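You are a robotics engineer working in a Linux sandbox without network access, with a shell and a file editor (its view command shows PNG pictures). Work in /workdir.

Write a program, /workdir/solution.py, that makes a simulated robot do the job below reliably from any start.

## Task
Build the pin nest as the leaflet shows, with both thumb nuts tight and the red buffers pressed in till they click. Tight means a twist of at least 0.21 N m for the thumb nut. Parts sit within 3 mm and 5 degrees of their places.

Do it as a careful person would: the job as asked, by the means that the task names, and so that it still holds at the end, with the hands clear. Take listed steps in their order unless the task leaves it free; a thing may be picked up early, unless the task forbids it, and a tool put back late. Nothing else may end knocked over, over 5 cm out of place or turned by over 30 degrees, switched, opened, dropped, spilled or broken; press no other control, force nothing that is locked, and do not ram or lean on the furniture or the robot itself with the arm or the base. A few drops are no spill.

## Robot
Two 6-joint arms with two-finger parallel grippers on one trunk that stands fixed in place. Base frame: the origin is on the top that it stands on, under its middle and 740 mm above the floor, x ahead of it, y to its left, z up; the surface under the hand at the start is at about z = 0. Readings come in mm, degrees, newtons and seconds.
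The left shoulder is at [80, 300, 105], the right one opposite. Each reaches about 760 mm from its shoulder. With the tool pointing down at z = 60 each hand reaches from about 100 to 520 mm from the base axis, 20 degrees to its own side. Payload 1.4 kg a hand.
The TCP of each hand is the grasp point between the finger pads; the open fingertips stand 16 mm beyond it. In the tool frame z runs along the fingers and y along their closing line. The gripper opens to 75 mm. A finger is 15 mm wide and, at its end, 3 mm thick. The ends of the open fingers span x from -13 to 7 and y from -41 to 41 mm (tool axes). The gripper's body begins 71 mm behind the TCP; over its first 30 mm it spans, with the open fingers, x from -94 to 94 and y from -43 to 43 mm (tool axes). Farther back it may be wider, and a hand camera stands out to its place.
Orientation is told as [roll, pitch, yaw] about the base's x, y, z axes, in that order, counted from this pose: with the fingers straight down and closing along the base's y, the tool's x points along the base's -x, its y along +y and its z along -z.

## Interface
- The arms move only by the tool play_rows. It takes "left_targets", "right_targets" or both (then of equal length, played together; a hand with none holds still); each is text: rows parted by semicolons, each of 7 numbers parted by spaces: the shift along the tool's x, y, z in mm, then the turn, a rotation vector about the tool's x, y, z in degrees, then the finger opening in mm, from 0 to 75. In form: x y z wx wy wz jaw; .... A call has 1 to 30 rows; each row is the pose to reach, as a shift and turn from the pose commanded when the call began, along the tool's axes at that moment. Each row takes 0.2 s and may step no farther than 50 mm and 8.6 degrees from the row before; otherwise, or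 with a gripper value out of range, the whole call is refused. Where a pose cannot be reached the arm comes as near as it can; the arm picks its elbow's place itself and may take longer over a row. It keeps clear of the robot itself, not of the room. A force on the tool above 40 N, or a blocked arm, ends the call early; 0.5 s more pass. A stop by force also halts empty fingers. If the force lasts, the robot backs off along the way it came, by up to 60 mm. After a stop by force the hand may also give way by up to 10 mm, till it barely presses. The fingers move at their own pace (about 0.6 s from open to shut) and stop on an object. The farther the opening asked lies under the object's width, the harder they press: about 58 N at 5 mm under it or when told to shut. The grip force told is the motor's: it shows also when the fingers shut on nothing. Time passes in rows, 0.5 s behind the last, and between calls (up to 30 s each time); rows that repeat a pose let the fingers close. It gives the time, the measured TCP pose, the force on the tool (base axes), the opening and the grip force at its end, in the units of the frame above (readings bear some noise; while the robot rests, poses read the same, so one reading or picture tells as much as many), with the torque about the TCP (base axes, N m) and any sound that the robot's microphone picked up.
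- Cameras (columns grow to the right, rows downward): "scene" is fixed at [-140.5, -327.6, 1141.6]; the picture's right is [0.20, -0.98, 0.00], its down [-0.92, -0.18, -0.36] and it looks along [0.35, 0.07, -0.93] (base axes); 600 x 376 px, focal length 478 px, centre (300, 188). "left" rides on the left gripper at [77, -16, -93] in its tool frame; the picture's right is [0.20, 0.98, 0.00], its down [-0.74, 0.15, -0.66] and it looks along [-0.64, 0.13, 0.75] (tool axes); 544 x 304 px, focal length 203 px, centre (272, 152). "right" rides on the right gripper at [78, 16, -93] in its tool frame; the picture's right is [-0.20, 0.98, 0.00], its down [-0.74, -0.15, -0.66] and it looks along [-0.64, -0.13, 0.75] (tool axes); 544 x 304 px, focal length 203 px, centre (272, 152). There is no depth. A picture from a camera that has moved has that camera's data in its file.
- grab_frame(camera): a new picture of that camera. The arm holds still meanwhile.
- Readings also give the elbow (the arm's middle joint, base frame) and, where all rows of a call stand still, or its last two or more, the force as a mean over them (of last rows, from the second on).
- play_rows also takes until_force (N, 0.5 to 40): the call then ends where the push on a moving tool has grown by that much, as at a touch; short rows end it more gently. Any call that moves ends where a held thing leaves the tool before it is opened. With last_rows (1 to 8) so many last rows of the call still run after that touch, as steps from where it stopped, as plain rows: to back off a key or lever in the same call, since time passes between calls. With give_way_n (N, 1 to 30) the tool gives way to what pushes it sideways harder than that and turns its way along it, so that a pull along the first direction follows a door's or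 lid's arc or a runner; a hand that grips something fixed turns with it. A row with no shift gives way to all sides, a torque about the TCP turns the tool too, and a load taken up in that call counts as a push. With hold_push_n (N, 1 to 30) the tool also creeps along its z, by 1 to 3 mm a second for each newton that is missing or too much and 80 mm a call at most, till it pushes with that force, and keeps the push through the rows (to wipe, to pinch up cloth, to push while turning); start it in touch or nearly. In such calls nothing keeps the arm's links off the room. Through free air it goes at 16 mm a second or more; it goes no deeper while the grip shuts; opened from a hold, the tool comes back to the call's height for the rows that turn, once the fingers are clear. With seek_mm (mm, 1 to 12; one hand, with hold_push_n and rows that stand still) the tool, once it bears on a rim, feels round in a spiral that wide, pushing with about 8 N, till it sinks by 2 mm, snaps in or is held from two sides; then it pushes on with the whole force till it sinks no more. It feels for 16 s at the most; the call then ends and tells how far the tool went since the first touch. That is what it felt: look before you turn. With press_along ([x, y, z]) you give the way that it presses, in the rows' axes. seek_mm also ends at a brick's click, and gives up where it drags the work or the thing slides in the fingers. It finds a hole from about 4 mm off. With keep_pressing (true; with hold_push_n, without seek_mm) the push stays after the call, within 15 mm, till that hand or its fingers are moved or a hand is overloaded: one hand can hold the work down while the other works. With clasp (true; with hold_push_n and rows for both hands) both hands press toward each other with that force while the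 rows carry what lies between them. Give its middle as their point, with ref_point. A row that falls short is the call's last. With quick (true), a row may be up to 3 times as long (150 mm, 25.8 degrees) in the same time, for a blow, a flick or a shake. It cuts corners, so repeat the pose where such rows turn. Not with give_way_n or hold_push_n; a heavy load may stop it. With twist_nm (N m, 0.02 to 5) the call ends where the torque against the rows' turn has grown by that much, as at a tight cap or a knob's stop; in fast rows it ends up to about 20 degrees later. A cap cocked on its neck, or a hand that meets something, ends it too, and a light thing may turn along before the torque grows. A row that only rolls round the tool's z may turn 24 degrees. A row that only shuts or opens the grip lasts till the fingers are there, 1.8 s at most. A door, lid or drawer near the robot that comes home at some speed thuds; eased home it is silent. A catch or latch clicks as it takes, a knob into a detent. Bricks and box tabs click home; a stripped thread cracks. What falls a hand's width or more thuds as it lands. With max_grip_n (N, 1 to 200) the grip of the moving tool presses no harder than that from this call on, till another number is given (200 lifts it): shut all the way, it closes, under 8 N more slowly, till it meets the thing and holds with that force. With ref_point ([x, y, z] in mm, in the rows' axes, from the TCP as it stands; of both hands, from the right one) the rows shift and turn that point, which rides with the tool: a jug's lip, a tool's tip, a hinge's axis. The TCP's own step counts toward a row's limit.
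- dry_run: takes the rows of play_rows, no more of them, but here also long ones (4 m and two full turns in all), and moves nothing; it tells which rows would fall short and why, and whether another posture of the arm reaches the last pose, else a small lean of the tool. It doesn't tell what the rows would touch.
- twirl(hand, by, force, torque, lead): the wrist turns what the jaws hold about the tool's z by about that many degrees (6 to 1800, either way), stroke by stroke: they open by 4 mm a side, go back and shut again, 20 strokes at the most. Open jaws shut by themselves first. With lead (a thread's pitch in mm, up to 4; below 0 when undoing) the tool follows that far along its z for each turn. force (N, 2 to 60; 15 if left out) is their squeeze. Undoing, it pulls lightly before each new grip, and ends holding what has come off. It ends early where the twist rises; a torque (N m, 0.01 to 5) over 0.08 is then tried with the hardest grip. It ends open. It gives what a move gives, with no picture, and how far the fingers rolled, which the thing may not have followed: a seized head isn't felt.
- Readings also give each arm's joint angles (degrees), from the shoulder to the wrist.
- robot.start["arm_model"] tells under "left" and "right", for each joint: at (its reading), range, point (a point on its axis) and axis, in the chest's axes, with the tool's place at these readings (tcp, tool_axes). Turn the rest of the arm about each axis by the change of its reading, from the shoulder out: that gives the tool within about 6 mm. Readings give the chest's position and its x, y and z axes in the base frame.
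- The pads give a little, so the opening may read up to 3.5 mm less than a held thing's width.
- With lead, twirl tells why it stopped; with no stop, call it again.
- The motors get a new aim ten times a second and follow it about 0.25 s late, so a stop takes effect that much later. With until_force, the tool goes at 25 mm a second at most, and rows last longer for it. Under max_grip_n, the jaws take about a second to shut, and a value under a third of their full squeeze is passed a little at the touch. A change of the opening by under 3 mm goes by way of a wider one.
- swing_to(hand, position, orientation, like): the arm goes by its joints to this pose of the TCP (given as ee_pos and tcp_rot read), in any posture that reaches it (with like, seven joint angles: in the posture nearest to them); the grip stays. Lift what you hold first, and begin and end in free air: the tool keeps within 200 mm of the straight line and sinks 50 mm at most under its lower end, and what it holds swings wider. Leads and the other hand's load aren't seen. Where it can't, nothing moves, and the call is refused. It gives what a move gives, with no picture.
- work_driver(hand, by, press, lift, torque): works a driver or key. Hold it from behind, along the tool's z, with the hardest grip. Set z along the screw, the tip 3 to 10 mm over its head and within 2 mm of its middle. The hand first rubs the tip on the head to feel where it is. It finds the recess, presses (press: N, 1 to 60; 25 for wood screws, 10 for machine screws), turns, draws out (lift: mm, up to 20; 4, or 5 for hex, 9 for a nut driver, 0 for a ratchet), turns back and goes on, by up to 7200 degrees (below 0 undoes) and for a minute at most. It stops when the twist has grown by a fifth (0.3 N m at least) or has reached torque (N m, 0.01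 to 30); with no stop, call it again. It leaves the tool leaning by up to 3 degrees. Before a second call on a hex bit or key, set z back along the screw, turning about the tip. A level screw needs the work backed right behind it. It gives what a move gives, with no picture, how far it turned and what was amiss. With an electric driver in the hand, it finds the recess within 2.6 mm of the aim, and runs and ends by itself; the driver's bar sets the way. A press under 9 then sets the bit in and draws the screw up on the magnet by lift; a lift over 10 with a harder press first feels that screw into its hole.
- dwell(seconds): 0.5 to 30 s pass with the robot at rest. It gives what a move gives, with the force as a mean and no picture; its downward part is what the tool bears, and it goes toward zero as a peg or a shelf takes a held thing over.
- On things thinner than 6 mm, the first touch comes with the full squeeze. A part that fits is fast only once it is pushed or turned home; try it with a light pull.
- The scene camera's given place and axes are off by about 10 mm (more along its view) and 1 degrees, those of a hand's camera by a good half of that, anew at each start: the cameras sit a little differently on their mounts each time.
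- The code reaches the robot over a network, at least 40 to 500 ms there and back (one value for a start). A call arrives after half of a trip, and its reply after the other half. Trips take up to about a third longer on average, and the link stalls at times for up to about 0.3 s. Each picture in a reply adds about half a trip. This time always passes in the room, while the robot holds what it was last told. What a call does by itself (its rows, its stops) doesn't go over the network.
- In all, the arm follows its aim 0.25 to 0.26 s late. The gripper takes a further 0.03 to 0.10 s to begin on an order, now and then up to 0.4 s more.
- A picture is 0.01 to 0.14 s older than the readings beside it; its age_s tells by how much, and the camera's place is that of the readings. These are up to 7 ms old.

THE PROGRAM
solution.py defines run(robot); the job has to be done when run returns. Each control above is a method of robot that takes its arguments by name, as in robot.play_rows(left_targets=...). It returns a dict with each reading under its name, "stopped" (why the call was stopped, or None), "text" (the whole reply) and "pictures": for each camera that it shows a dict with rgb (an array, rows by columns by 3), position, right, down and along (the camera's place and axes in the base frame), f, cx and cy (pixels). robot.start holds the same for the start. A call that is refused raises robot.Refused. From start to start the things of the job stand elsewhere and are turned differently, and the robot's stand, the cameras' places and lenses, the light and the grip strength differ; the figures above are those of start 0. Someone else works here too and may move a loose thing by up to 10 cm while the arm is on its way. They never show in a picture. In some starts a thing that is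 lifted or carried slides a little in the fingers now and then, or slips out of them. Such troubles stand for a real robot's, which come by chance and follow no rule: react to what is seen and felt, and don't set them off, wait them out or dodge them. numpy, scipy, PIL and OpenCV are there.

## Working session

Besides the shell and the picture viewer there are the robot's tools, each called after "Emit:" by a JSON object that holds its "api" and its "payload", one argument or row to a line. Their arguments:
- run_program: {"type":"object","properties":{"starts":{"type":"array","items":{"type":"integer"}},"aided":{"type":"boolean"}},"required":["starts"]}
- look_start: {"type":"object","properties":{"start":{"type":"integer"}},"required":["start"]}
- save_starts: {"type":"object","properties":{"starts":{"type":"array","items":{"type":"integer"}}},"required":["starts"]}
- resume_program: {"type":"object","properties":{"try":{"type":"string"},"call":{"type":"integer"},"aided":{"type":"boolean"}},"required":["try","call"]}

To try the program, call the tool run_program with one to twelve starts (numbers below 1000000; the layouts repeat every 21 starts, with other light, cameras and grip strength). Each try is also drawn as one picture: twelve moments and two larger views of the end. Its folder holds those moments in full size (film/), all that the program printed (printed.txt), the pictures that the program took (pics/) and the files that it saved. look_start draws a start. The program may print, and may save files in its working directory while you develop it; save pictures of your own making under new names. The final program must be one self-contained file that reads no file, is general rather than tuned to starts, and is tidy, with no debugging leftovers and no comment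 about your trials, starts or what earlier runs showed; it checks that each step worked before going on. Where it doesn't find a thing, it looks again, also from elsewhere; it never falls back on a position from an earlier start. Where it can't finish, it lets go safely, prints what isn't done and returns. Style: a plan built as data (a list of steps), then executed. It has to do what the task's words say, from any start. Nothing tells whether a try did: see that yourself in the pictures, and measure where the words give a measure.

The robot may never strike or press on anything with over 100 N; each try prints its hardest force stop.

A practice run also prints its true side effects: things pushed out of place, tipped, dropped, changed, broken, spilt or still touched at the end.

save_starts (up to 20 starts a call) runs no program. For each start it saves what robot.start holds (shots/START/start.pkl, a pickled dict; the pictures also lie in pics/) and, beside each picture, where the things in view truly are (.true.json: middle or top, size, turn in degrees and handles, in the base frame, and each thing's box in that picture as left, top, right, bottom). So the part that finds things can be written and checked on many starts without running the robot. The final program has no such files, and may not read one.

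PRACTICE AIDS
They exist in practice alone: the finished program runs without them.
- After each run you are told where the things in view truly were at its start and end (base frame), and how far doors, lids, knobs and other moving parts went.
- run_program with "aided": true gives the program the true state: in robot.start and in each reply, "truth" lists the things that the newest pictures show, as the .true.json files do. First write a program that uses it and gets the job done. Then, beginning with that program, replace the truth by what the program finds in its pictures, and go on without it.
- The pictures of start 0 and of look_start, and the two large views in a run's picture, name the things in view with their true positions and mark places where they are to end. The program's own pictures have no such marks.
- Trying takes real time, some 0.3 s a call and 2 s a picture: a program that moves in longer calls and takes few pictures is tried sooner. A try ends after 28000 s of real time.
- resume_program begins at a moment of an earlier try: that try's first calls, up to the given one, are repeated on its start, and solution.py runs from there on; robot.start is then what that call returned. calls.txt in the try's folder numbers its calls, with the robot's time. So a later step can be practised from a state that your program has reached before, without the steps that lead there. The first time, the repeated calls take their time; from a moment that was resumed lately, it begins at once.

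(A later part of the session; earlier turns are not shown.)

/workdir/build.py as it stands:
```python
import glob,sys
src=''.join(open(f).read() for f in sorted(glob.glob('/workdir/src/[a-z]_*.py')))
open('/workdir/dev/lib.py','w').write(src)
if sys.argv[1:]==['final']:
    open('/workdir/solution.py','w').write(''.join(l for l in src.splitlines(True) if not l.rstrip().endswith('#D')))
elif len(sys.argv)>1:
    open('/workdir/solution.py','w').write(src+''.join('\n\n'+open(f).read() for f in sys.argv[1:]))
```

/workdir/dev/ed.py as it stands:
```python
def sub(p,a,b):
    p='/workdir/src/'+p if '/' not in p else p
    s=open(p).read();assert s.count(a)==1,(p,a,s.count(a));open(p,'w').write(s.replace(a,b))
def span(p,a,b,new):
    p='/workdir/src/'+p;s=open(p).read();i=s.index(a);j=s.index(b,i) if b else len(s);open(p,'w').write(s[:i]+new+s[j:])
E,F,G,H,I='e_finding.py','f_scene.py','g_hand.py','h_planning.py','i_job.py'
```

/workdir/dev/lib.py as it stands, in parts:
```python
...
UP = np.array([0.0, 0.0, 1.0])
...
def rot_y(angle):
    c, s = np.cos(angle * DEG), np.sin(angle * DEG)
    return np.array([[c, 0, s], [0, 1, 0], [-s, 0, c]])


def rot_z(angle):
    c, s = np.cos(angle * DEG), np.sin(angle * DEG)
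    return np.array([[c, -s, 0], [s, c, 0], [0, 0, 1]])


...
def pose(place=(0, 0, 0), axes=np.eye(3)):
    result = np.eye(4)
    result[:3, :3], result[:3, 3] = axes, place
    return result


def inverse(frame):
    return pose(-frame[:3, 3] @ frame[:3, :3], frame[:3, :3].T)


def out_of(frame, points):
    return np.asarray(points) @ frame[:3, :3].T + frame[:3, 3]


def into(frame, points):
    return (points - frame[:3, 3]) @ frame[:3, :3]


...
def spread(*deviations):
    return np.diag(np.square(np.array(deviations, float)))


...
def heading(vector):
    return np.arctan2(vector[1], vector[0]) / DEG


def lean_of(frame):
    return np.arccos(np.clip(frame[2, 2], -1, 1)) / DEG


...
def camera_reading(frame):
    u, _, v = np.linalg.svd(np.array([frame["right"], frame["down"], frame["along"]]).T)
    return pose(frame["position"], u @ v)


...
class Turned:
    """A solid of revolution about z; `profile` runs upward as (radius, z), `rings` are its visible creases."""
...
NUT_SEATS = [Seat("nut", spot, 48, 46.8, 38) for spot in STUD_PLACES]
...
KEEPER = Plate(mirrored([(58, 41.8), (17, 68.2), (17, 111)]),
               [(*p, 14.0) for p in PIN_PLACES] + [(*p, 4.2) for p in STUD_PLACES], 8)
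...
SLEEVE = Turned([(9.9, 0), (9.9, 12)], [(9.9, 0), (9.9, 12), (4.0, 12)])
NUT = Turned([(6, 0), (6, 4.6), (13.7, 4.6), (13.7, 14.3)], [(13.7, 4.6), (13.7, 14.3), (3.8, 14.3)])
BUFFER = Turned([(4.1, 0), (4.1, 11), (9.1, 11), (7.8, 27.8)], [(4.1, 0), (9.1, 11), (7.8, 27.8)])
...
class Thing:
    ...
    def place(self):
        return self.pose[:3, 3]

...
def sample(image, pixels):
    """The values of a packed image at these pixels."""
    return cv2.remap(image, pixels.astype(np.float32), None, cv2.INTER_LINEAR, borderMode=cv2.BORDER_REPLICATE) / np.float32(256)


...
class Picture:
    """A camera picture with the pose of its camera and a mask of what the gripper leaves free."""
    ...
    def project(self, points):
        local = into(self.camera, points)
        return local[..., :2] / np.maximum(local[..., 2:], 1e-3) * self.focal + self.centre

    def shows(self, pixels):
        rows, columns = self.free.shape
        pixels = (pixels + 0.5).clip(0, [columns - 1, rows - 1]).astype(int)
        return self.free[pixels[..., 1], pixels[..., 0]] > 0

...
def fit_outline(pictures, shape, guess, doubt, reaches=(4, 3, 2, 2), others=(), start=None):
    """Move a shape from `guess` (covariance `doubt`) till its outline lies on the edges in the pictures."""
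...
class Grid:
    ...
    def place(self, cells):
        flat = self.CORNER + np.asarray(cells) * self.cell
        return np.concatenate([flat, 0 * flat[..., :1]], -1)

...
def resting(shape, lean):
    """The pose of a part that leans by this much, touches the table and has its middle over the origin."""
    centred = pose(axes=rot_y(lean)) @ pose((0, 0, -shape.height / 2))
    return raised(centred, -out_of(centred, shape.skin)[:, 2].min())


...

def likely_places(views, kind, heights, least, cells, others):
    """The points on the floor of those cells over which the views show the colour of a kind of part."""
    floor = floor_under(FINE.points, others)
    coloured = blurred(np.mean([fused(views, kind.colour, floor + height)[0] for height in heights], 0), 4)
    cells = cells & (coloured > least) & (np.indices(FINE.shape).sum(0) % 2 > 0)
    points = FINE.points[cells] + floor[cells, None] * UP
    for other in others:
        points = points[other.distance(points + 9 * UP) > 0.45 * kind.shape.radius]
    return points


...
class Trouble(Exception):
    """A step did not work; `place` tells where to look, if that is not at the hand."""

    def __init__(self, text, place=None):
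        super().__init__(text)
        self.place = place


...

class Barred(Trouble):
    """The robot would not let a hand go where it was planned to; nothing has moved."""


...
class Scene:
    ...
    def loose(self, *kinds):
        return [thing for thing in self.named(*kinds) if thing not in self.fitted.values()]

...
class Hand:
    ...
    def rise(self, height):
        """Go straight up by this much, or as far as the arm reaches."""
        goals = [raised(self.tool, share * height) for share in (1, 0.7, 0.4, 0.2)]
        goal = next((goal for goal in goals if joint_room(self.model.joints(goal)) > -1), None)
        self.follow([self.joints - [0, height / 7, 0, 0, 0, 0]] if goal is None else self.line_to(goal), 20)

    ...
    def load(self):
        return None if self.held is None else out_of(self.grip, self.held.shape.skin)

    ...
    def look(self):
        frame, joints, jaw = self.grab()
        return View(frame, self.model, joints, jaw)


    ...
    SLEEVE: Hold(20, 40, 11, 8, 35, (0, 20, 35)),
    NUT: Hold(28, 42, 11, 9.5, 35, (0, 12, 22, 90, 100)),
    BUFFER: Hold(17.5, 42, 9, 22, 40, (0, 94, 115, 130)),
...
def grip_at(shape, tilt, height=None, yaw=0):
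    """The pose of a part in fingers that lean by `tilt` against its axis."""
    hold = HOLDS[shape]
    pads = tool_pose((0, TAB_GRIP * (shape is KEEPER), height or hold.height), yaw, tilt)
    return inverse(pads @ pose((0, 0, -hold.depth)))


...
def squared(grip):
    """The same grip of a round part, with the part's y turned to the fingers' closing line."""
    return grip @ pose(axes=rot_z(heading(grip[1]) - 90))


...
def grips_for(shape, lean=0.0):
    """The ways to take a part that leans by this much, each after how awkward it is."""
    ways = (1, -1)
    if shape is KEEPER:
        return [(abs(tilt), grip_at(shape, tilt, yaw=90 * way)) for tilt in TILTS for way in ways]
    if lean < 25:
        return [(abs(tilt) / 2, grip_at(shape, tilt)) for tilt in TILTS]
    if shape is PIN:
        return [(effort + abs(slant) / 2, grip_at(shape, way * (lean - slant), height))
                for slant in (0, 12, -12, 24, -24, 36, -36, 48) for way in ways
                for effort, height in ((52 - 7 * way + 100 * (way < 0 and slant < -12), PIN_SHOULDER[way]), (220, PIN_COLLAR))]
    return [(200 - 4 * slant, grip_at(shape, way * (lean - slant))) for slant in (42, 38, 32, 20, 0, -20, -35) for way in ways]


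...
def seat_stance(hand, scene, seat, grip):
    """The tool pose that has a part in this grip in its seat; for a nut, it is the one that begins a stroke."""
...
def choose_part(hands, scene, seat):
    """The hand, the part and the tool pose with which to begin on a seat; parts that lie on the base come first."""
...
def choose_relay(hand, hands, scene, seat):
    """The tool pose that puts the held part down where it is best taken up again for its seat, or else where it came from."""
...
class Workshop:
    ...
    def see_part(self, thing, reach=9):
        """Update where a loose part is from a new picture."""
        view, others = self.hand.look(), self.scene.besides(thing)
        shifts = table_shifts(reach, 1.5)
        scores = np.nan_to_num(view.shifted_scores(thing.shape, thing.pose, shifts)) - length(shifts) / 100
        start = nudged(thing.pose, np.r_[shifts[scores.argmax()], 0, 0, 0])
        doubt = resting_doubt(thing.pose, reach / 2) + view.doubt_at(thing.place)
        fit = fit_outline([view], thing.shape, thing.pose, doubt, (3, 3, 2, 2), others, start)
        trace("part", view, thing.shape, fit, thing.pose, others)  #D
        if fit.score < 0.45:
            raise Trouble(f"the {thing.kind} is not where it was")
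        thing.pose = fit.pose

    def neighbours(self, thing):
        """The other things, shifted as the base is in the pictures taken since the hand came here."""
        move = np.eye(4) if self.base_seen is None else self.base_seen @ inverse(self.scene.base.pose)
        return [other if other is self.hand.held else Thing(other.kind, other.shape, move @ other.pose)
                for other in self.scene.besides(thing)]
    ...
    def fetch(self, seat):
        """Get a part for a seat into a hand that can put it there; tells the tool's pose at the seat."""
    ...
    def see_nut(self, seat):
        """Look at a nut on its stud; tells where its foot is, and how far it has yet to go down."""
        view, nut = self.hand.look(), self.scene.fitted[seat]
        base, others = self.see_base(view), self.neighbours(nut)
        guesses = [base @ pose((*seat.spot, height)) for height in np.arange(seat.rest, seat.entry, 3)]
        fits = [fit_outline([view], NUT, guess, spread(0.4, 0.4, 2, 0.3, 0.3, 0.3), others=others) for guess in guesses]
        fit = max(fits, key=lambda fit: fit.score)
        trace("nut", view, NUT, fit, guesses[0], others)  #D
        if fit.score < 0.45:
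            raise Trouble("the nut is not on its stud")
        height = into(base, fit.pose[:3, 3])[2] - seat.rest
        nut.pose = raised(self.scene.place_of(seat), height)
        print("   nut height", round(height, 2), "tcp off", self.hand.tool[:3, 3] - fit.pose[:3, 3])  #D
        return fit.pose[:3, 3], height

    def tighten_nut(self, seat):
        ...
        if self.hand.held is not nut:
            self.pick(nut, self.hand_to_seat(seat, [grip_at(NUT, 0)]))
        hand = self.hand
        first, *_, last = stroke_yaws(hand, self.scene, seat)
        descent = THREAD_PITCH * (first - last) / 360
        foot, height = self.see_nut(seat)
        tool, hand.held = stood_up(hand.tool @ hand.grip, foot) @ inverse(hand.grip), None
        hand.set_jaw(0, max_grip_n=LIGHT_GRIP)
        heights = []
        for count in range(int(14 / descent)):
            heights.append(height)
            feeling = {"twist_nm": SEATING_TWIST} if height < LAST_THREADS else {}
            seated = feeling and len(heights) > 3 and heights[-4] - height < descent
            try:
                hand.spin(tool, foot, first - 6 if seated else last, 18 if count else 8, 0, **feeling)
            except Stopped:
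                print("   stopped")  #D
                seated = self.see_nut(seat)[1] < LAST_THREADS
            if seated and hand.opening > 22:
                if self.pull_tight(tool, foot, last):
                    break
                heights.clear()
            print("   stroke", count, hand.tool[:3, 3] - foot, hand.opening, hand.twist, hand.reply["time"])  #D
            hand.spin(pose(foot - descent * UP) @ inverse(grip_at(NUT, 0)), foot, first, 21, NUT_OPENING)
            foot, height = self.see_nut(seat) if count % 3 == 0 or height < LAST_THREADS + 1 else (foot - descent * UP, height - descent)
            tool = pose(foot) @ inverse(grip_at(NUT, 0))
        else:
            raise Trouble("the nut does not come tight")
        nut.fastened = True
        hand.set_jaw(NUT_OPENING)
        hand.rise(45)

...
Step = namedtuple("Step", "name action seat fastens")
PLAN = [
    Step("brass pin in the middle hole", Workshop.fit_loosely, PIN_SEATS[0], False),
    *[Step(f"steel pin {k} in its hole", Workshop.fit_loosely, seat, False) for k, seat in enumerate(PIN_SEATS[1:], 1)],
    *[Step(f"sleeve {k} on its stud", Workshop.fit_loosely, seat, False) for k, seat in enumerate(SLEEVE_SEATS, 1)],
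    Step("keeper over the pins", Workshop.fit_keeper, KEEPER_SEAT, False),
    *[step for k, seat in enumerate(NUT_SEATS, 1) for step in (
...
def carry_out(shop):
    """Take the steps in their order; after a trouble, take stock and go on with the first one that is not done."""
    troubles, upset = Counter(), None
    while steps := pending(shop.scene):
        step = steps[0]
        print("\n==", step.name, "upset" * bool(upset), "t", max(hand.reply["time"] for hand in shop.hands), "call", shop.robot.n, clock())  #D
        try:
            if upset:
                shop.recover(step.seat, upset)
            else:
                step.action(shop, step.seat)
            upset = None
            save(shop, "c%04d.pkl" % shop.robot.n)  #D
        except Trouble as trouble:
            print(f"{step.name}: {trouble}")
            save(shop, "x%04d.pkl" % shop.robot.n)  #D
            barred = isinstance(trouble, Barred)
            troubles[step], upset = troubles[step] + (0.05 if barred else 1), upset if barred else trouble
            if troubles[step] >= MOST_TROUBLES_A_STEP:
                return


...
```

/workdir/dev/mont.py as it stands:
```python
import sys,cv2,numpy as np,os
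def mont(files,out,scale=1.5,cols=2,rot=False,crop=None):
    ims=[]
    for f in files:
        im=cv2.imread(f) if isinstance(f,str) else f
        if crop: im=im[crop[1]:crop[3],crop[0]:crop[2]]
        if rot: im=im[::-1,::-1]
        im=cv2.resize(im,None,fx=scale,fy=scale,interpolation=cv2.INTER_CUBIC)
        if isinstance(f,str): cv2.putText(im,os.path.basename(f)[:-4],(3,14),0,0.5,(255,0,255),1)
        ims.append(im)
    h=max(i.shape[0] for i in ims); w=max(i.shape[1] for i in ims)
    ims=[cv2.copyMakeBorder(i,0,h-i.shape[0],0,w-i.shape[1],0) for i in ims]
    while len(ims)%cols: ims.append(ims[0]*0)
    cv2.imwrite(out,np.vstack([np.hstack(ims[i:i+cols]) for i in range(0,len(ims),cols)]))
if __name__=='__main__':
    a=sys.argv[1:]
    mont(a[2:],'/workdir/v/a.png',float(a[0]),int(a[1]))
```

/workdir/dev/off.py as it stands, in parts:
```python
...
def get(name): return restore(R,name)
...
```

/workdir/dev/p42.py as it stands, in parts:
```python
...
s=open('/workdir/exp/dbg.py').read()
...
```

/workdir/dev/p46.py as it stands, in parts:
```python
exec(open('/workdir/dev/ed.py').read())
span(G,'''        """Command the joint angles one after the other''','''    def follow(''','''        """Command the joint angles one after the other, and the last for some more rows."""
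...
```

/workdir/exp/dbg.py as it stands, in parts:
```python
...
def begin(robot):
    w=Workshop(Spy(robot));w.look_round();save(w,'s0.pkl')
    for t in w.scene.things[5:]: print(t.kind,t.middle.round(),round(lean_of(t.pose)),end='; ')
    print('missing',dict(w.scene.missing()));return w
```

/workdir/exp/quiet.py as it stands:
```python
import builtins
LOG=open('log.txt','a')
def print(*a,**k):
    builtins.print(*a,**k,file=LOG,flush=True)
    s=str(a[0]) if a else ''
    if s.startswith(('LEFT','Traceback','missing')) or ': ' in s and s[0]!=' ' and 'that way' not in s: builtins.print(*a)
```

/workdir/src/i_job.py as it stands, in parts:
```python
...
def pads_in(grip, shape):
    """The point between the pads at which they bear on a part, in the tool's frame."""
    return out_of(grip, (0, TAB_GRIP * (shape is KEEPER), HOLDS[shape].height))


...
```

View /workdir/v/a.png

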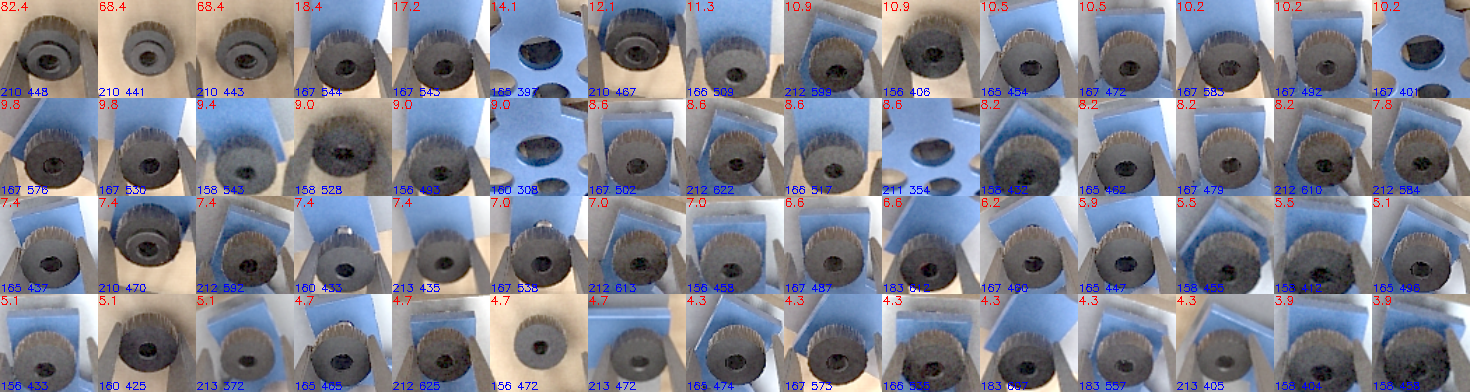

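```bash
cd /workdir && cp -r src dev/src_048 && cp solution.py dev/solution_048.py && python3 - <<'E'
exec(open('/workdir/dev/ed.py').read())
B='/workdir/src/b_shapes.py'
sub(B,"NUT = Turned([(6, 0), (6, 4.6), (13.7, 4.6), (13.7, 14.3)], [(13.7, 4.6), (13.7, 14.3), (3.8, 14.3)])",
"NUT_COLLAR = 4.6\nNUT = Turned([(8.8, 0), (8.8, NUT_COLLAR), (13.7, NUT_COLLAR), (13.7, 14.3)], [(13.7, NUT_COLLAR), (13.7, 14.3), (3.8, 14.3)])")
sub(E,"def likely_places(",'''def shows_collar(view, place):
    """Whether a nut that was taken to stand upright has the dark side of its collar on its upper face."""
    face = out_of(place, NUT.height * UP)
    ways = np.array([rot_z(heading(view.eye - face) + turn)[:, 0] for turn in range(-40, 41, 10)])
    pixels = view.project(face + np.arange(3, 12.6, 0.5)[:, None] * ways[:, None])
    light = sample(view.tint, pixels)[..., 2]
    dips = np.minimum(light[:, :-10], light[:, 10:]) - light[:, 5:-5]
    return view.shows(pixels).mean() > 0.9 and np.median(dips.max(1)) > 0.25


def turned_over(place):
    """The pose of a nut that has its head in the same place and its collar on the other side."""
    return place @ pose((NUT.height + NUT_COLLAR) * UP, rot_y(180))


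def likely_places(''')
sub(F,'''    """A step did not work; `place` tells where to look, if that is not at the hand."""
''','''    """A step did not work; `place` tells where to look, if that is not at the hand."""
    weight = 1
''')
sub(F,'''class Barred(Trouble):
    """The robot would not let a hand go where it was planned to; nothing has moved."""
''','''class Misjudged(Trouble):
    """The step was planned on a wrong belief, which has been put right; nothing has been upset."""


class Barred(Misjudged):
    """The robot would not let a hand go where it was planned to."""
    weight = 0.05
''')
sub(H,"(0, 12, 22, 90, 100))","(0, 12, 22, 90, 100, 180))")
sub(H,"    return [(200 - 4 * slant, grip_at(shape, way * (lean - slant))) for slant in (42, 38, 32, 20, 0, -20, -35) for way in ways]",
"""    height = NUT_COLLAR + 2.5 if shape is NUT and lean > 155 else None
    return [(200 - 4 * slant, grip_at(shape, way * (lean - slant), height)) for slant in (42, 38, 32, 20, 0, -20, -35) for way in ways]""")
sub(I,'''            raise Trouble(f"the {thing.kind} is not where it was")
        thing.pose = fit.pose
''','''            raise Trouble(f"the {thing.kind} is not where it was")
        thing.pose = fit.pose
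        if thing in self.scene.loose("nut") and lean_of(thing.pose) < 20 and shows_collar(view, thing.pose):
            sight = thing.middle - view.eye
            thing.pose = pose(-NUT_COLLAR * sight / sight[2]) @ turned_over(thing.pose)
            raise Misjudged("the nut lies upside down")
''')
sub(I,"for height in np.arange(seat.rest, seat.entry, 3)]","for height in (seat.rest - NUT_COLLAR, *range(seat.rest, seat.entry, 3))]")
sub(I,'''        return fit.pose[:3, 3], height
''','''        if height < -0.7 * NUT_COLLAR:
            del self.scene.fitted[seat]
            nut.pose = turned_over(nut.pose)
            if self.hand.held is nut:
                self.hand.grip = turned_over(self.hand.grip)
            raise Trouble("the nut sits so low that it is upside down")
        return fit.pose[:3, 3], height
''')
sub(I,"        heights = []\n","        heights, pulls = [], 0\n")
sub(I,'''                    break
                heights.clear()
''','''                    break
                heights, pulls = [], pulls + 1
                if pulls == 3:
                    raise Trouble("the nut turns without coming tight")
''')
sub(I,'''            barred = isinstance(trouble, Barred)
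            troubles[step], upset = troubles[step] + (0.05 if barred else 1), upset if barred else trouble
''','''            troubles[step] += trouble.weight
            upset = upset if isinstance(trouble, Misjudged) else trouble
''')
E
python3 build.py; sed -n '/^def begin/,$p' exp/dbg.py | head -50; ls runs/044_start169/c*.pkl | tr '\n' ' '; grep "^==" runs/044_start169/log.txt | tail -9; cat > dev/nf3.py <<'E'
import json,glob
exec(open('/workdir/dev/lib.py').read())
B0=pose((310,-300,0))
for k in (458,459,463,467,470,491,647,403,400):
    f='runs/048_start210/pics/%d_right.png'%k
    j=json.load(open(f[:-4]+'.json')); p=Picture(cv2.imread(f)[...,::-1],j['f'],camera_reading(j))
    best=None
    for dx,dy in itertools.product((-14,-7,0,7,14),repeat=2):
        g=pose((310+dx,-300+dy,30))
        fit=fit_outline([p],KEEPER,g,spread(10,10,8,3,3,3),(12,8,6,4,3,2,2))
        if best is None or fit.score>best.score: best=fit
    base=best.pose@pose((0,0,-30))
    spot=(0,95) if k>420 else (0,-95)
    fits=[fit_outline([p],NUT,base@pose((*spot,h)),spread(.4,.4,2,.3,.3,.3)) for h in (38-4.6,38,41,44,47)]
    print(k,round(best.score,2),[(round(into(base,f.pose[:3,3])[2]-38,1),round(f.score,2)) for f in fits])
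E
python3 dev/nf3.py | sed 's/np.float64//g'
```

```text
def begin(robot):
    w=Workshop(Spy(robot));w.look_round();save(w,'s0.pkl')
    for t in w.scene.things[5:]: print(t.kind,t.middle.round(),round(lean_of(t.pose)),end='; ')
    print('missing',dict(w.scene.missing()));return w
runs/044_start169/c0074.pkl runs/044_start169/c0099.pkl runs/044_start169/c0125.pkl runs/044_start169/c0146.pkl runs/044_start169/c0174.pkl runs/044_start169/c0272.pkl runs/044_start169/c0456.pkl runs/044_start169/c0498.pkl runs/044_start169/c0547.pkl runs/044_start169/c0580.pkl runs/044_start169/c0616.pkl runs/044_start169/c0639.pkl runs/044_start169/c0662.pkl runs/044_start169/c0689.pkl runs/044_start169/c0712.pkl runs/044_start169/c0756.pkl runs/044_start169/c0779.pkl runs/044_start169/c0826.pkl runs/044_start169/c0851.pkl runs/044_start169/c0856.pkl runs/044_start169/c0904.pkl runs/044_start169/c0907.pkl == keeper over the pins  t 1226.9 call 662 real 1488
== thumb nut 1 on its stud  t 1274.4 call 689 real 1569
== thumb nut 1 tight  t 1314.0 call 712 real 1636
== thumb nut 2 on its stud  t 1441.4 call 756 real 2020
== thumb nut 2 tight  t 1487.7 call 779 real 2063
== buffer 1 in its hole  t 1607.4 call 826 real 2319
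== buffer 1 clicked home  t 1656.9 call 851 real 2368
== buffer 2 in its hole  t 1665.1 call 856 real 2384
== buffer 2 clicked home  t 1754.3 call 904 real 2506
458 0.59 [((-3.5), 0.63), ((-3.2), 0.64), ((4.9), 0.38), ((6.9), 0.36), ((7.3), 0.35)]
459 0.53 [((-3.3), 0.65), ((-2.8), 0.65), ((3.9), 0.28), ((7.5), 0.35), ((8.0), 0.33)]
463 0.53 [((-3.8), 0.67), ((-3.5), 0.67), ((2.7), 0.35), ((6.6), 0.33), ((8.5), 0.29)]
467 0.56 [((-2.9), 0.66), ((-2.6), 0.67), ((1.3), 0.37), ((7.7), 0.38), ((8.0), 0.39)]
470 0.56 [((-2.8), 0.67), ((-2.6), 0.68), ((0.8), 0.42), ((7.8), 0.37), ((8.3), 0.37)]
491 0.56 [((-1.8), 0.61), ((-1.6), 0.62), ((1.7), 0.32), ((8.7), 0.4), ((8.9), 0.41)]
647 0.55 [((-2.2), 0.66), ((-1.9), 0.67), ((1.8), 0.39), ((7.9), 0.42), ((8.2), 0.42)]
403 0.46 [((-7.6), 0.36), ((1.6), 0.71), ((1.9), 0.71), ((2.1), 0.71), ((10.5), 0.39)]
400 0.31 [((0.7), 0.69), ((0.9), 0.71), ((1.1), 0.71), ((1.2), 0.71), ((9.1), 0.24)]
```

```bash
cd /workdir && sed -i 's/if height < -0.7 \* NUT_COLLAR:/if height < -NUT_COLLAR \/ 2:/' src/i_job.py && python3 build.py && cat > dev/fl.py <<'E'
exec(open('/workdir/dev/off.py').read())
for name in ('044_start169/c0689.pkl',):
  for which in (0,1):
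    w=get(name); s=w.scene; seat=NUT_SEATS[0]
    nuts=s.loose('nut'); s.things.remove(nuts[1-which]); nut=nuts[which]
    nut.pose=pose(nut.middle*[1,1,0])@resting(NUT,180)
    for k in range(5):
        t=time.time()
        hand,thing,tool=choose_part(w.hands,s,seat)
        hand.held,hand.grip,hand.source=thing,squared(inverse(tool)@thing.pose),thing.pose
        print(' tcp',tool[:3,3].round(1),'tool tilt',round(180-lean_of(tool)),'pads',pads_in(hand.grip,NUT).round(1))
        if seat_stance(hand,s,seat,hand.grip).tool is not None: print('SEAT'); break
        tl=choose_relay(hand,w.hands,s,seat); place=tl@hand.grip
        lean=min((0,180,90),key=lambda l:abs(l-lean_of(place)))
        thing.pose=place; thing.pose=pose(thing.middle*[1,1,0],rot_z(heading(place[:3,2])))@resting(NUT,lean); hand.held=None
        print(' put',round(lean_of(place)),'tool tilt',round(180-lean_of(tl)),round(time.time()-t,1))
E
python3 dev/fl.py; grep -n "def finish" -A16 exp/dbg.py | head -40; grep -n "def restore" -A12 exp/dbg.py
```

```text
   chose 165.47872149324388 right [ 226.24 -347.57    7.15] lean 180.0 tilt -138.0 spin -4.961562726608715e-15
 tcp [ 219.4 -354.4   18. ] tool tilt 42 pads [ 1.6  0.  16.3]
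   relay 90 208.54758796039528 [ 356.88 -339.34   23.4 ]
 put 90 tool tilt 48 1.5
   chose 170.50070414591733 right [ 355.  -350.    13.7] lean 90.0 tilt -48.0 spin 7.016709298534876e-15
 tcp [ 353.3 -359.6   21.9] tool tilt 42 pads [ 0.  0. 11.]
   relay 12 42.100252445274755 [250.42 -71.16  20.02]
 put 12 tool tilt 36 2.7
   chose 24.66189050906928 right [255.   -75.     7.15] lean 0.0 tilt -0.0 spin 0.0
 tcp [255.  -75.   20.5] tool tilt 0 pads [ 0.  0. 11.]
SEAT
   chose 162.1826268718679 right [193.3  150.     7.15] lean 180.0 tilt -138.0 spin -6.7776207270174894e-15
 tcp [190.8 140.6  18. ] tool tilt 42 pads [ 1.6 -0.  16.3]
   relay 90 208.54758796039528 [ 356.88 -339.34   23.4 ]
 put 90 tool tilt 48 1.7
   chose 170.50070414591733 right [ 355.  -350.    13.7] lean 90.0 tilt -48.0 spin 7.016709298534876e-15
 tcp [ 353.3 -359.6   21.9] tool tilt 42 pads [ 0.  0. 11.]
   relay 12 42.100252445274755 [250.42 -71.16  20.02]
 put 12 tool tilt 36 2.7
   chose 24.66189050906928 right [255.   -75.     7.15] lean 0.0 tilt -0.0 spin 0.0
 tcp [255.  -75.   20.5] tool tilt 0 pads [ 0.  0. 11.]
SEAT
62:def finish(w):
63-    try: carry_out(w)
64-    except Exception: print(traceback.format_exc());save(w,'crash.pkl');return
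65-    left=pending(w.scene);w.withdraw(left[0].seat if left else None);print('LEFT',[s.name for s in left],clock())
66-def begin(robot):
67-    w=Workshop(Spy(robot));w.look_round();save(w,'s0.pkl')
68-    for t in w.scene.things[5:]: print(t.kind,t.middle.round(),round(lean_of(t.pose)),end='; ')
69-    print('missing',dict(w.scene.missing()));return w
43:def restore(robot,name):
44-    views={}
45-    class U(pickle.Unpickler):
46-        def persistent_load(s,k):
47-            if k=='robot': return spy
48-            if isinstance(k,str): return globals()[k]
49-            if k[0]=='class': return SeatShim if k[1]=='Seat' else globals()[k[1]]
50-            if k[0]=='tuple': return globals()[k[1]](*k[2:])
51-            if k[1] not in views:
52-                v=views[k[1]]=View.__new__(View);v.model,v.joints,v.error,v.camera=k[2:]
53-            return views[k[1]]
54-    with open(name if name[0]=='/' else '/workdir/runs/'+name,'rb') as f:
55-        spy=Spy(robot,pickle.load(f));w=U(f).load()
```

```bash
cd /workdir && sed -i 's/height = NUT_COLLAR + 2.5 if shape is NUT/height = NUT_COLLAR if shape is NUT/' src/h_planning.py && cat > exp/flip.py <<'E'
class TestOver(Exception): pass
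def run(robot):
    w=begin(robot); s=w.scene
    hand,nut,_=choose_part(w.hands,s,NUT_SEATS[0])
    for o in s.loose('nut'):
        if o is not nut: o.misses=40
    nut.pose=turned_over(nut.pose)
    def act(shop,seat):
        if shop.robot.n>260: raise TestOver('too long')
        shop.fetch(seat); shop.hand.rise(30); shop.hand.look()
        raise TestOver('flip test over, not a solution')
    PLAN[:]=[Step('flip',act,NUT_SEATS[0],False)]
    carry_out(w)
    raise TestOver('gave up')
E
python3 build.py exp/dbg.py exp/quiet.py exp/flip.py && python3 dev/fl.py | head -4
```

```text
   chose 165.47388849386232 right [ 226.24 -347.57    7.15] lean 180.0 tilt -138.0 spin -4.961562726608715e-15
 tcp [ 220.4 -353.4   18.9] tool tilt 42 pads [ 3.3  0.  16. ]
   relay 90 208.86137460834857 [185.86 -10.15  21.96]
 put 90 tool tilt 48 1.7
```

Emit:
{"api": "run_program", "payload": {
  "starts": [300,301,302,303],
  "aided": true
}}

```text
start 300: the program crashed; ended at 324 s after 148 calls; force stops 0; side effects: nest nut is still touched; picture: runs/049_start300/film.png
truly, at the start (base frame, mm): brass datum pin middle [223.0, 155.0, 35.0], turned -178.0 degrees; steel nest pin middle [416.0, 106.0, 35.0], turned -124.0 degrees; steel nest pin middle [480.0, 341.0, 35.0], turned 146.0 degrees; steel nest pin middle [455.0, 279.0, 35.0], turned -6.0 degrees; steel nest pin middle [122.0, 174.0, 35.0], turned -124.0 degrees; steel nest pin middle [192.0, 98.0, 35.0], turned 173.0 degrees; steel nest pin middle [428.0, -88.0, 35.0], turned 118.0 degrees; keeper plate middle [382.0, -245.0, 20.0], turned -92.0 degrees; spacer sleeve middle [460.0, -191.0, 6.0], turned 160.0 degrees; spacer sleeve middle [198.0, -403.0, 6.0], turned -14.0 degrees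; thumb nut middle [216.0, -150.0, 8.0], turned 49.0 degrees; push-in buffer middle [292.0, -241.0, 15.0], turned -176.0 degrees; thumb nut middle [151.0, -37.0, 8.0], turned -28.0 degrees; push-in buffer middle [273.0, -174.0, 15.0], turned 43.0 degrees; plate rest middle [382.0, -245.0, 8.0], turned -92.0 degrees; pin holder middle [300.0, 260.0, 9.0], turned -90.0 degrees
truly, at the end (base frame, mm): brass datum pin middle [223.0, 155.0, 35.0], turned -178.0 degrees; steel nest pin middle [416.0, 106.0, 35.0], turned -124.0 degrees; steel nest pin middle [480.0, 341.0, 35.0], turned 146.0 degrees; steel nest pin middle [455.0, 279.0, 35.0], turned -6.0 degrees; steel nest pin middle [122.0, 174.0, 35.0], turned -124.0 degrees; steel nest pin middle [192.0, 98.0, 35.0], turned 173.0 degrees; steel nest pin middle [428.0, -88.0, 35.0], turned 118.0 degrees; keeper plate middle [382.0, -245.0, 20.0], turned -92.0 degrees; spacer sleeve middle [460.0, -191.0, 6.0], turned 160.0 degrees; spacer sleeve middle [198.0, -403.0, 6.0], turned -14.0 degrees; thumb nut middle [128.0, 21.0, 34.0], turned 165.0 degrees; push-in buffer middle [292.0, -241.0, 15.0], turned -176.0 degrees; thumb nut middle [151.0, -37.0, 8.0], turned -28.0 degrees; push-in buffer middle [273.0, -174.0, 15.0], turned 43.0 degrees; nest base middle [310.0, 0.0, 24.0], turned -90.0 degrees; red light module middle [250.0, 515.0, 15.0], turned -90.0 degrees
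missing {}
flip: the nut lies upside down
Traceback (most recent call last):
  File "solution.py", line 2492, in run
    carry_out(w)
    ~~~~~~~~~^^^
  File "solution.py", line 2377, in carry_out
    step.action(shop, step.seat)
    ~~~~~~~~~~~^^^^^^^^^^^^^^^^^
  File "solution.py", line 2490, in act
    raise TestOver('flip test over, not a solution')
<run_path>.TestOver: flip test over, not a solution

start 301: the program crashed; ended at 267 s after 146 calls; force stops 0; side effects: nest nut is still touched; picture: runs/049_start301/film.png
truly, at the start (base frame, mm): brass datum pin middle [143.0, 88.0, 35.0], turned 128.0 degrees; steel nest pin middle [162.0, 162.0, 35.0], turned -90.0 degrees; steel nest pin middle [482.0, 76.0, 35.0], turned 55.0 degrees; steel nest pin middle [89.0, -57.0, 35.0], turned 46.0 degrees; steel nest pin middle [185.0, -284.0, 35.0], turned 62.0 degrees; steel nest pin middle [415.0, -63.0, 35.0], turned 172.0 degrees; steel nest pin middle [330.0, -62.0, 22.0], turned -175.0 degrees; keeper plate middle [395.0, -461.0, 20.0], turned -93.0 degrees; spacer sleeve middle [233.0, -417.0, 6.0], turned 83.0 degrees; spacer sleeve middle [423.0, -206.0, 6.0], turned -79.0 degrees; thumb nut middle [121.0, -147.0, 8.0], turned -178.0 degrees; thumb nut middle [197.0, -623.0, 8.0], turned -125.0 degrees; push-in buffer middle [301.0, -365.0, 15.0], turned -158.0 degrees; white light module middle [350.0, 315.0, 15.0], turned -90.0 degrees; red light module middle [350.0, 265.0, 15.0], turned -90.0 degrees; red light module middle [300.0, 315.0, 15.0], turned -90.0 degrees
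truly, at the end (base frame, mm): brass datum pin middle [143.0, 88.0, 35.0], turned 128.0 degrees; steel nest pin middle [162.0, 162.0, 35.0], turned -90.0 degrees; steel nest pin middle [482.0, 76.0, 35.0], turned 55.0 degrees; steel nest pin middle [89.0, -57.0, 35.0], turned 46.0 degrees; steel nest pin middle [185.0, -284.0, 35.0], turned 62.0 degrees; steel nest pin middle [415.0, -63.0, 35.0], turned 172.0 degrees; steel nest pin middle [330.0, -62.0, 22.0], turned -175.0 degrees; keeper plate middle [395.0, -461.0, 20.0], turned -93.0 degrees; spacer sleeve middle [233.0, -417.0, 6.0], turned 83.0 degrees; spacer sleeve middle [423.0, -206.0, 6.0], turned -79.0 degrees; thumb nut middle [121.0, -147.0, 8.0], turned -178.0 degrees; thumb nut middle [124.0, -605.0, 37.0], turned -116.0 degrees; push-in buffer middle [301.0, -365.0, 15.0], turned -158.0 degrees; buffer holder middle [245.0, -535.0, 8.0], turned -90.0 degrees; ring light housing middle [240.0, 430.0, 14.0], turned -90.0 degrees; red light module middle [250.0, 315.0, 15.0], turned -90.0 degrees
missing {}
flip: the nut lies upside down
Traceback (most recent call last):
  File "solution.py", line 2492, in run
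    carry_out(w)
    ~~~~~~~~~^^^
  File "solution.py", line 2377, in carry_out
    step.action(shop, step.seat)
    ~~~~~~~~~~~^^^^^^^^^^^^^^^^^
  File "solution.py", line 2490, in act
    raise TestOver('flip test over, not a solution')
<run_path>.TestOver: flip test over, not a solution

start 302: the program crashed; ended at 295 s after 152 calls; force stops 0; side effects: nest nut is still touched; picture: runs/049_start302/film.png
truly, at the start (base frame, mm): brass datum pin middle [429.0, 268.0, 35.0], turned 95.0 degrees; steel nest pin middle [134.0, 139.0, 35.0], turned -114.0 degrees; steel nest pin middle [428.0, 356.0, 35.0], turned -142.0 degrees; steel nest pin middle [103.0, 575.0, 35.0], turned -172.0 degrees; steel nest pin middle [189.0, 255.0, 35.0], turned -138.0 degrees; steel nest pin middle [425.0, 108.0, 35.0], turned 10.0 degrees; keeper plate middle [389.0, -63.0, 20.0], turned -100.0 degrees; spacer sleeve middle [152.0, -141.0, 6.0], turned 111.0 degrees; spacer sleeve middle [449.0, 175.0, 6.0], turned -161.0 degrees; thumb nut middle [165.0, -27.0, 8.0], turned -14.0 degrees; push-in buffer middle [63.0, 167.0, 15.0], turned -57.0 degrees; thumb nut middle [263.0, -10.0, 8.0], turned 57.0 degrees; push-in buffer middle [201.0, 137.0, 15.0], turned 36.0 degrees; nest base middle [310.0, 200.0, 24.0], turned -90.0 degrees; leaflet middle [591.0, 248.0, 133.0], turned -89.0 degrees; pin holder middle [300.0, 460.0, 9.0], turned -90.0 degrees
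truly, at the end (base frame, mm): brass datum pin middle [429.0, 268.0, 35.0], turned 95.0 degrees; steel nest pin middle [134.0, 139.0, 35.0], turned -114.0 degrees; steel nest pin middle [428.0, 356.0, 35.0], turned -142.0 degrees; steel nest pin middle [103.0, 575.0, 35.0], turned -172.0 degrees; steel nest pin middle [189.0, 255.0, 35.0], turned -138.0 degrees; steel nest pin middle [425.0, 108.0, 35.0], turned 10.0 degrees; keeper plate middle [389.0, -63.0, 20.0], turned -100.0 degrees; spacer sleeve middle [152.0, -141.0, 6.0], turned 111.0 degrees; spacer sleeve middle [449.0, 175.0, 6.0], turned -161.0 degrees; thumb nut middle [197.0, 24.0, 36.0], turned -56.0 degrees; push-in buffer middle [63.0, 167.0, 15.0], turned -57.0 degrees; thumb nut middle [263.0, -10.0, 8.0], turned 57.0 degrees; push-in buffer middle [201.0, 137.0, 15.0], turned 36.0 degrees; buffer holder middle [245.0, -135.0, 8.0], turned -90.0 degrees; green cap box middle [180.0, -540.0, 22.0], turned -85.0 degrees; yellow cap box middle [90.0, -535.0, 22.0], turned -94.0 degrees
missing {}
flip: the nut lies upside down
Traceback (most recent call last):
  File "solution.py", line 2492, in run
    carry_out(w)
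    ~~~~~~~~~^^^
  File "solution.py", line 2377, in carry_out
    step.action(shop, step.seat)
    ~~~~~~~~~~~^^^^^^^^^^^^^^^^^
  File "solution.py", line 2490, in act
    raise TestOver('flip test over, not a solution')
<run_path>.TestOver: flip test over, not a solution

start 303: the program crashed; ended at 369 s after 202 calls; force stops 0; side effects: nest nut is still touched; picture: runs/049_start303/film.png
truly, at the start (base frame, mm): brass datum pin middle [178.0, 168.0, 35.0], turned 39.0 degrees; steel nest pin middle [103.0, -103.0, 35.0], turned -73.0 degrees; steel nest pin middle [434.0, 16.0, 35.0], turned -60.0 degrees; steel nest pin middle [306.0, 198.0, 35.0], turned -146.0 degrees; steel nest pin middle [164.0, -89.0, 35.0], turned -166.0 degrees; steel nest pin middle [420.0, -97.0, 35.0], turned -66.0 degrees; keeper plate middle [392.0, -458.0, 20.0], turned -91.0 degrees; spacer sleeve middle [411.0, -301.0, 6.0], turned 163.0 degrees; spacer sleeve middle [420.0, -341.0, 6.0], turned -82.0 degrees; thumb nut middle [68.0, -550.0, 8.0], turned -46.0 degrees; push-in buffer middle [453.0, -166.0, 15.0], turned 174.0 degrees; thumb nut middle [294.0, -472.0, 8.0], turned 119.0 degrees; push-in buffer middle [179.0, -426.0, 15.0], turned -106.0 degrees; white light module middle [350.0, 315.0, 15.0], turned -90.0 degrees; red light module middle [350.0, 265.0, 15.0], turned -90.0 degrees; red light module middle [300.0, 315.0, 15.0], turned -90.0 degrees
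truly, at the end (base frame, mm): brass datum pin middle [178.0, 168.0, 35.0], turned 39.0 degrees; steel nest pin middle [103.0, -103.0, 35.0], turned -73.0 degrees; steel nest pin middle [141.0, -182.0, 35.0], turned -2.0 degrees; steel nest pin middle [434.0, 16.0, 35.0], turned -60.0 degrees; steel nest pin middle [306.0, 198.0, 35.0], turned -146.0 degrees; steel nest pin middle [164.0, -89.0, 35.0], turned -166.0 degrees; steel nest pin middle [420.0, -97.0, 35.0], turned -66.0 degrees; keeper plate middle [392.0, -458.0, 20.0], turned -91.0 degrees; spacer sleeve middle [411.0, -301.0, 6.0], turned 163.0 degrees; spacer sleeve middle [420.0, -341.0, 6.0], turned -82.0 degrees; thumb nut middle [151.0, -604.0, 37.0], turned -149.0 degrees; push-in buffer middle [453.0, -166.0, 15.0], turned 174.0 degrees; thumb nut middle [294.0, -472.0, 8.0], turned 119.0 degrees; push-in buffer middle [179.0, -426.0, 15.0], turned -106.0 degrees; buffer holder middle [245.0, -535.0, 8.0], turned -90.0 degrees; ring light housing middle [240.0, 430.0, 14.0], turned -90.0 degrees
missing {}
flip: something is in the way to the nut
flip: the nut lies upside down
flip: the hand does not get to the nut
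Traceback (most recent call last):
  File "solution.py", line 2492, in run
    carry_out(w)
    ~~~~~~~~~^^^
  File "solution.py", line 2377, in carry_out
    step.action(shop, step.seat)
    ~~~~~~~~~~~^^^^^^^^^^^^^^^^^
  File "solution.py", line 2490, in act
    raise TestOver('flip test over, not a solution')
<run_path>.TestOver: flip test over, not a solution
```

```bash
cd /workdir; python3 - <<'E'
import sys,glob,os,cv2,numpy as np; sys.path.insert(0,'dev')
from mont import mont
ims=[]
for s in (300,301,302,303):
    p=sorted(glob.glob('runs/049_start%d/pics/*.png'%s),key=lambda f:int(os.path.basename(f).split('_')[0]))[-16:]
    for f in p[::2][1:]+p[-1:]:
        im=cv2.imread(f)[60:190,205:340]; im=np.uint8(np.clip(np.sqrt(im/255.)*330,0,255)).copy()
        cv2.putText(im,os.path.basename(f)[:3],(0,10),0,0.35,(0,0,255),1); ims.append(im)
mont(ims,'v/a.png',1.4,8)
E
grep -h "chose\|relay\|width\|off by\|flip" runs/049_start303/log.txt | cut -c1-150; grep -h "width" runs/049_start30[012]/log.txt | awk '{printf "%s ", $2}'
```

```text
   chose 15.707873900019194 right [  45.07 -550.89    6.64] lean 0.042997223504402014 tilt 9.913134796174318e-18 spin 0.005949805528274182
== flip  t 97.2 call 52 real 162
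   chose 158.46409478203202 right [  45.07 -550.89   11.24] lean 179.9570027764956 tilt -138.0 spin 0.0059498055282812086
flip: something is in the way to the nut
== flip upset t 135.8 call 60 real 198
== flip  t 154.8 call 74 real 219
   chose 184.55094059339694 right [  49.71 -550.91   13.69] lean 179.86205046452264 tilt -138.0 spin 0.0986683893549761
   off by [ 0.54 -0.93  0.92]
   width 26.9 52.4
   relay 100 286.72066184807125 [ 119.88 -603.6    21.95]
   chose 228.44571325833078 right [ 129.49 -596.29   15.23] lean 89.14627885034622 tilt -58.00000000000001 spin 1.266653165494613e-15
   off by [-0.23  0.5  -0.45]
   width 26.5 51.8
   relay 22 31.66874340091021 [ 125.06 -602.36   20.64]
   chose 44.944365102870734 right [ 128.38 -602.49    8.25] lean 0.05836207978251293 tilt 8.975751919798779e-17 spin -0.051039345606692155
flip: the nut lies upside down
== flip  t 235.3 call 122 real 343
   chose 209.37668780511314 right [ 128.06 -602.13    6.38] lean 179.79736019955715 tilt -138.0 spin 0.1195320000345209
   off by [-0.27 -0.21 -1.84]
   width 26.9 51.9
   relay 100 284.48302492054506 [ 121.39 -603.38   24.62]
   chose 254.0341983869571 right [ 128.94 -593.3    15.57] lean 90.0351181937887 tilt -58.00000000000001 spin -8.974137633319725e-15
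   off by [ 2.6  -2.49 -0.12]
flip: the hand does not get to the nut
== flip upset t 290.7 call 155 real 422
== flip  t 312.1 call 169 real 446
   chose 324.0998607444269 right [ 127.51 -591.57   15.88] lean 90.6306652451602 tilt 70.0 spin 2.7199151735730753e-14
   off by [-0.01  0.84 -1.21]
   width 26.9 52.0
   relay 22 21.22047208266178 [ 129.19 -594.21   19.16]
   chose 87.37742205567474 right [ 128.71 -604.28    9.69] lean 0.25245144763358085 tilt -6.107999777104122e-17 spin -0.09180495853899509
   off by [ 0.05 -0.57 -0.65]
   width 26.5 52.0
26.2 26.9 26.2 25.9 26.9 26.6 26.8 26.6 26.2 26.8 26.8 26.3 25.9 27.0 26.8 
```

View /workdir/v/a.png

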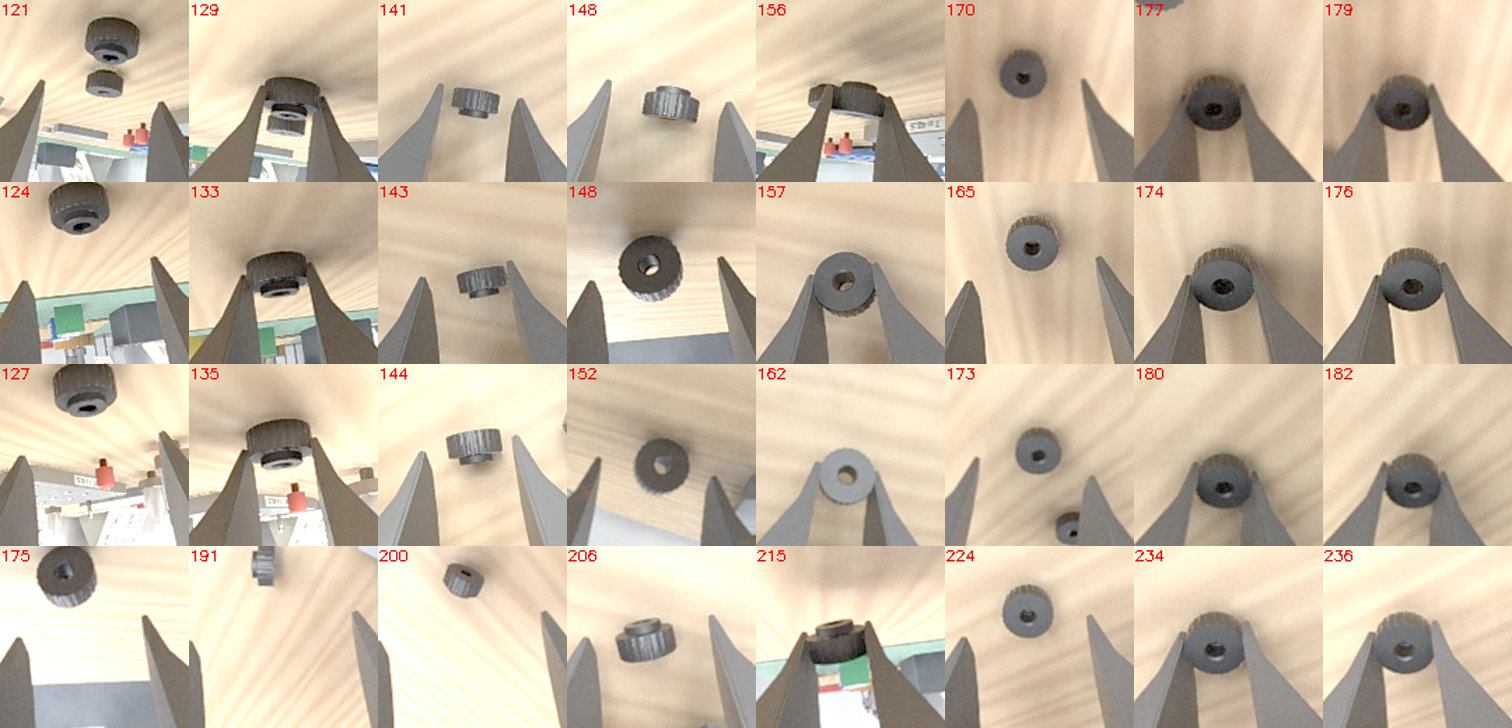

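```bash
cd /workdir && python3 build.py final && python3 -c "import solution" && grep -c "" solution.py && diff dev/solution_048.py solution.py; cp solution.py dev/solution_050.py
```

```text
2360
306c306,307
< NUT = Turned([(6, 0), (6, 4.6), (13.7, 4.6), (13.7, 14.3)], [(13.7, 4.6), (13.7, 14.3), (3.8, 14.3)])
---
> NUT_COLLAR = 4.6
> NUT = Turned([(8.8, 0), (8.8, NUT_COLLAR), (13.7, NUT_COLLAR), (13.7, 14.3)], [(13.7, NUT_COLLAR), (13.7, 14.3), (3.8, 14.3)])
894a896,910
> def shows_collar(view, place):
>     """Whether a nut that was taken to stand upright has the dark side of its collar on its upper face."""
>     face = out_of(place, NUT.height * UP)
>     ways = np.array([rot_z(heading(view.eye - face) + turn)[:, 0] for turn in range(-40, 41, 10)])
>     pixels = view.project(face + np.arange(3, 12.6, 0.5)[:, None] * ways[:, None])
>     light = sample(view.tint, pixels)[..., 2]
>     dips = np.minimum(light[:, :-10], light[:, 10:]) - light[:, 5:-5]
>     return view.shows(pixels).mean() > 0.9 and np.median(dips.max(1)) > 0.25
> 
> 
> def turned_over(place):
>     """The pose of a nut that has its head in the same place and its collar on the other side."""
>     return place @ pose((NUT.height + NUT_COLLAR) * UP, rot_y(180))
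> 
> 
966a983
>     weight = 1
977,978c994,1000
< class Barred(Trouble):
<     """The robot would not let a hand go where it was planned to; nothing has moved."""
---
> class Misjudged(Trouble):
>     """The step was planned on a wrong belief, which has been put right; nothing has been upset."""
> 
> 
> class Barred(Misjudged):
>     """The robot would not let a hand go where it was planned to."""
>     weight = 0.05
1492c1514
<     NUT: Hold(28, 42, 11, 9.5, 35, (0, 12, 22, 90, 100)),
---
>     NUT: Hold(28, 42, 11, 9.5, 35, (0, 12, 22, 90, 100, 180)),
1546c1568,1569
<     return [(200 - 4 * slant, grip_at(shape, way * (lean - slant))) for slant in (42, 38, 32, 20, 0, -20, -35) for way in ways]
---
>     height = NUT_COLLAR if shape is NUT and lean > 155 else None
>     return [(200 - 4 * slant, grip_at(shape, way * (lean - slant), height)) for slant in (42, 38, 32, 20, 0, -20, -35) for way in ways]
1897a1921,1924
>         if thing in self.scene.loose("nut") and lean_of(thing.pose) < 20 and shows_collar(view, thing.pose):
>             sight = thing.middle - view.eye
>             thing.pose = pose(-NUT_COLLAR * sight / sight[2]) @ turned_over(thing.pose)
>             raise Misjudged("the nut lies upside down")
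2152c2179
<         guesses = [base @ pose((*seat.spot, height)) for height in np.arange(seat.rest, seat.entry, 3)]
---
>         guesses = [base @ pose((*seat.spot, height)) for height in (seat.rest - NUT_COLLAR, *range(seat.rest, seat.entry, 3))]
2158a2186,2191
>         if height < -NUT_COLLAR / 2:
>             del self.scene.fitted[seat]
>             nut.pose = turned_over(nut.pose)
>             if self.hand.held is nut:
>                 self.hand.grip = turned_over(self.hand.grip)
>             raise Trouble("the nut sits so low that it is upside down")
2172c2205
<         heights = []
---
>         heights, pulls = [], 0
2184c2217,2219
<                 heights.clear()
---
>                 heights, pulls = [], pulls + 1
>                 if pulls == 3:
>                     raise Trouble("the nut turns without coming tight")
2310,2311c2345,2346
<             barred = isinstance(trouble, Barred)
<             troubles[step], upset = troubles[step] + (0.05 if barred else 1), upset if barred else trouble
---
>             troubles[step] += trouble.weight
>             upset = upset if isinstance(trouble, Misjudged) else trouble
```

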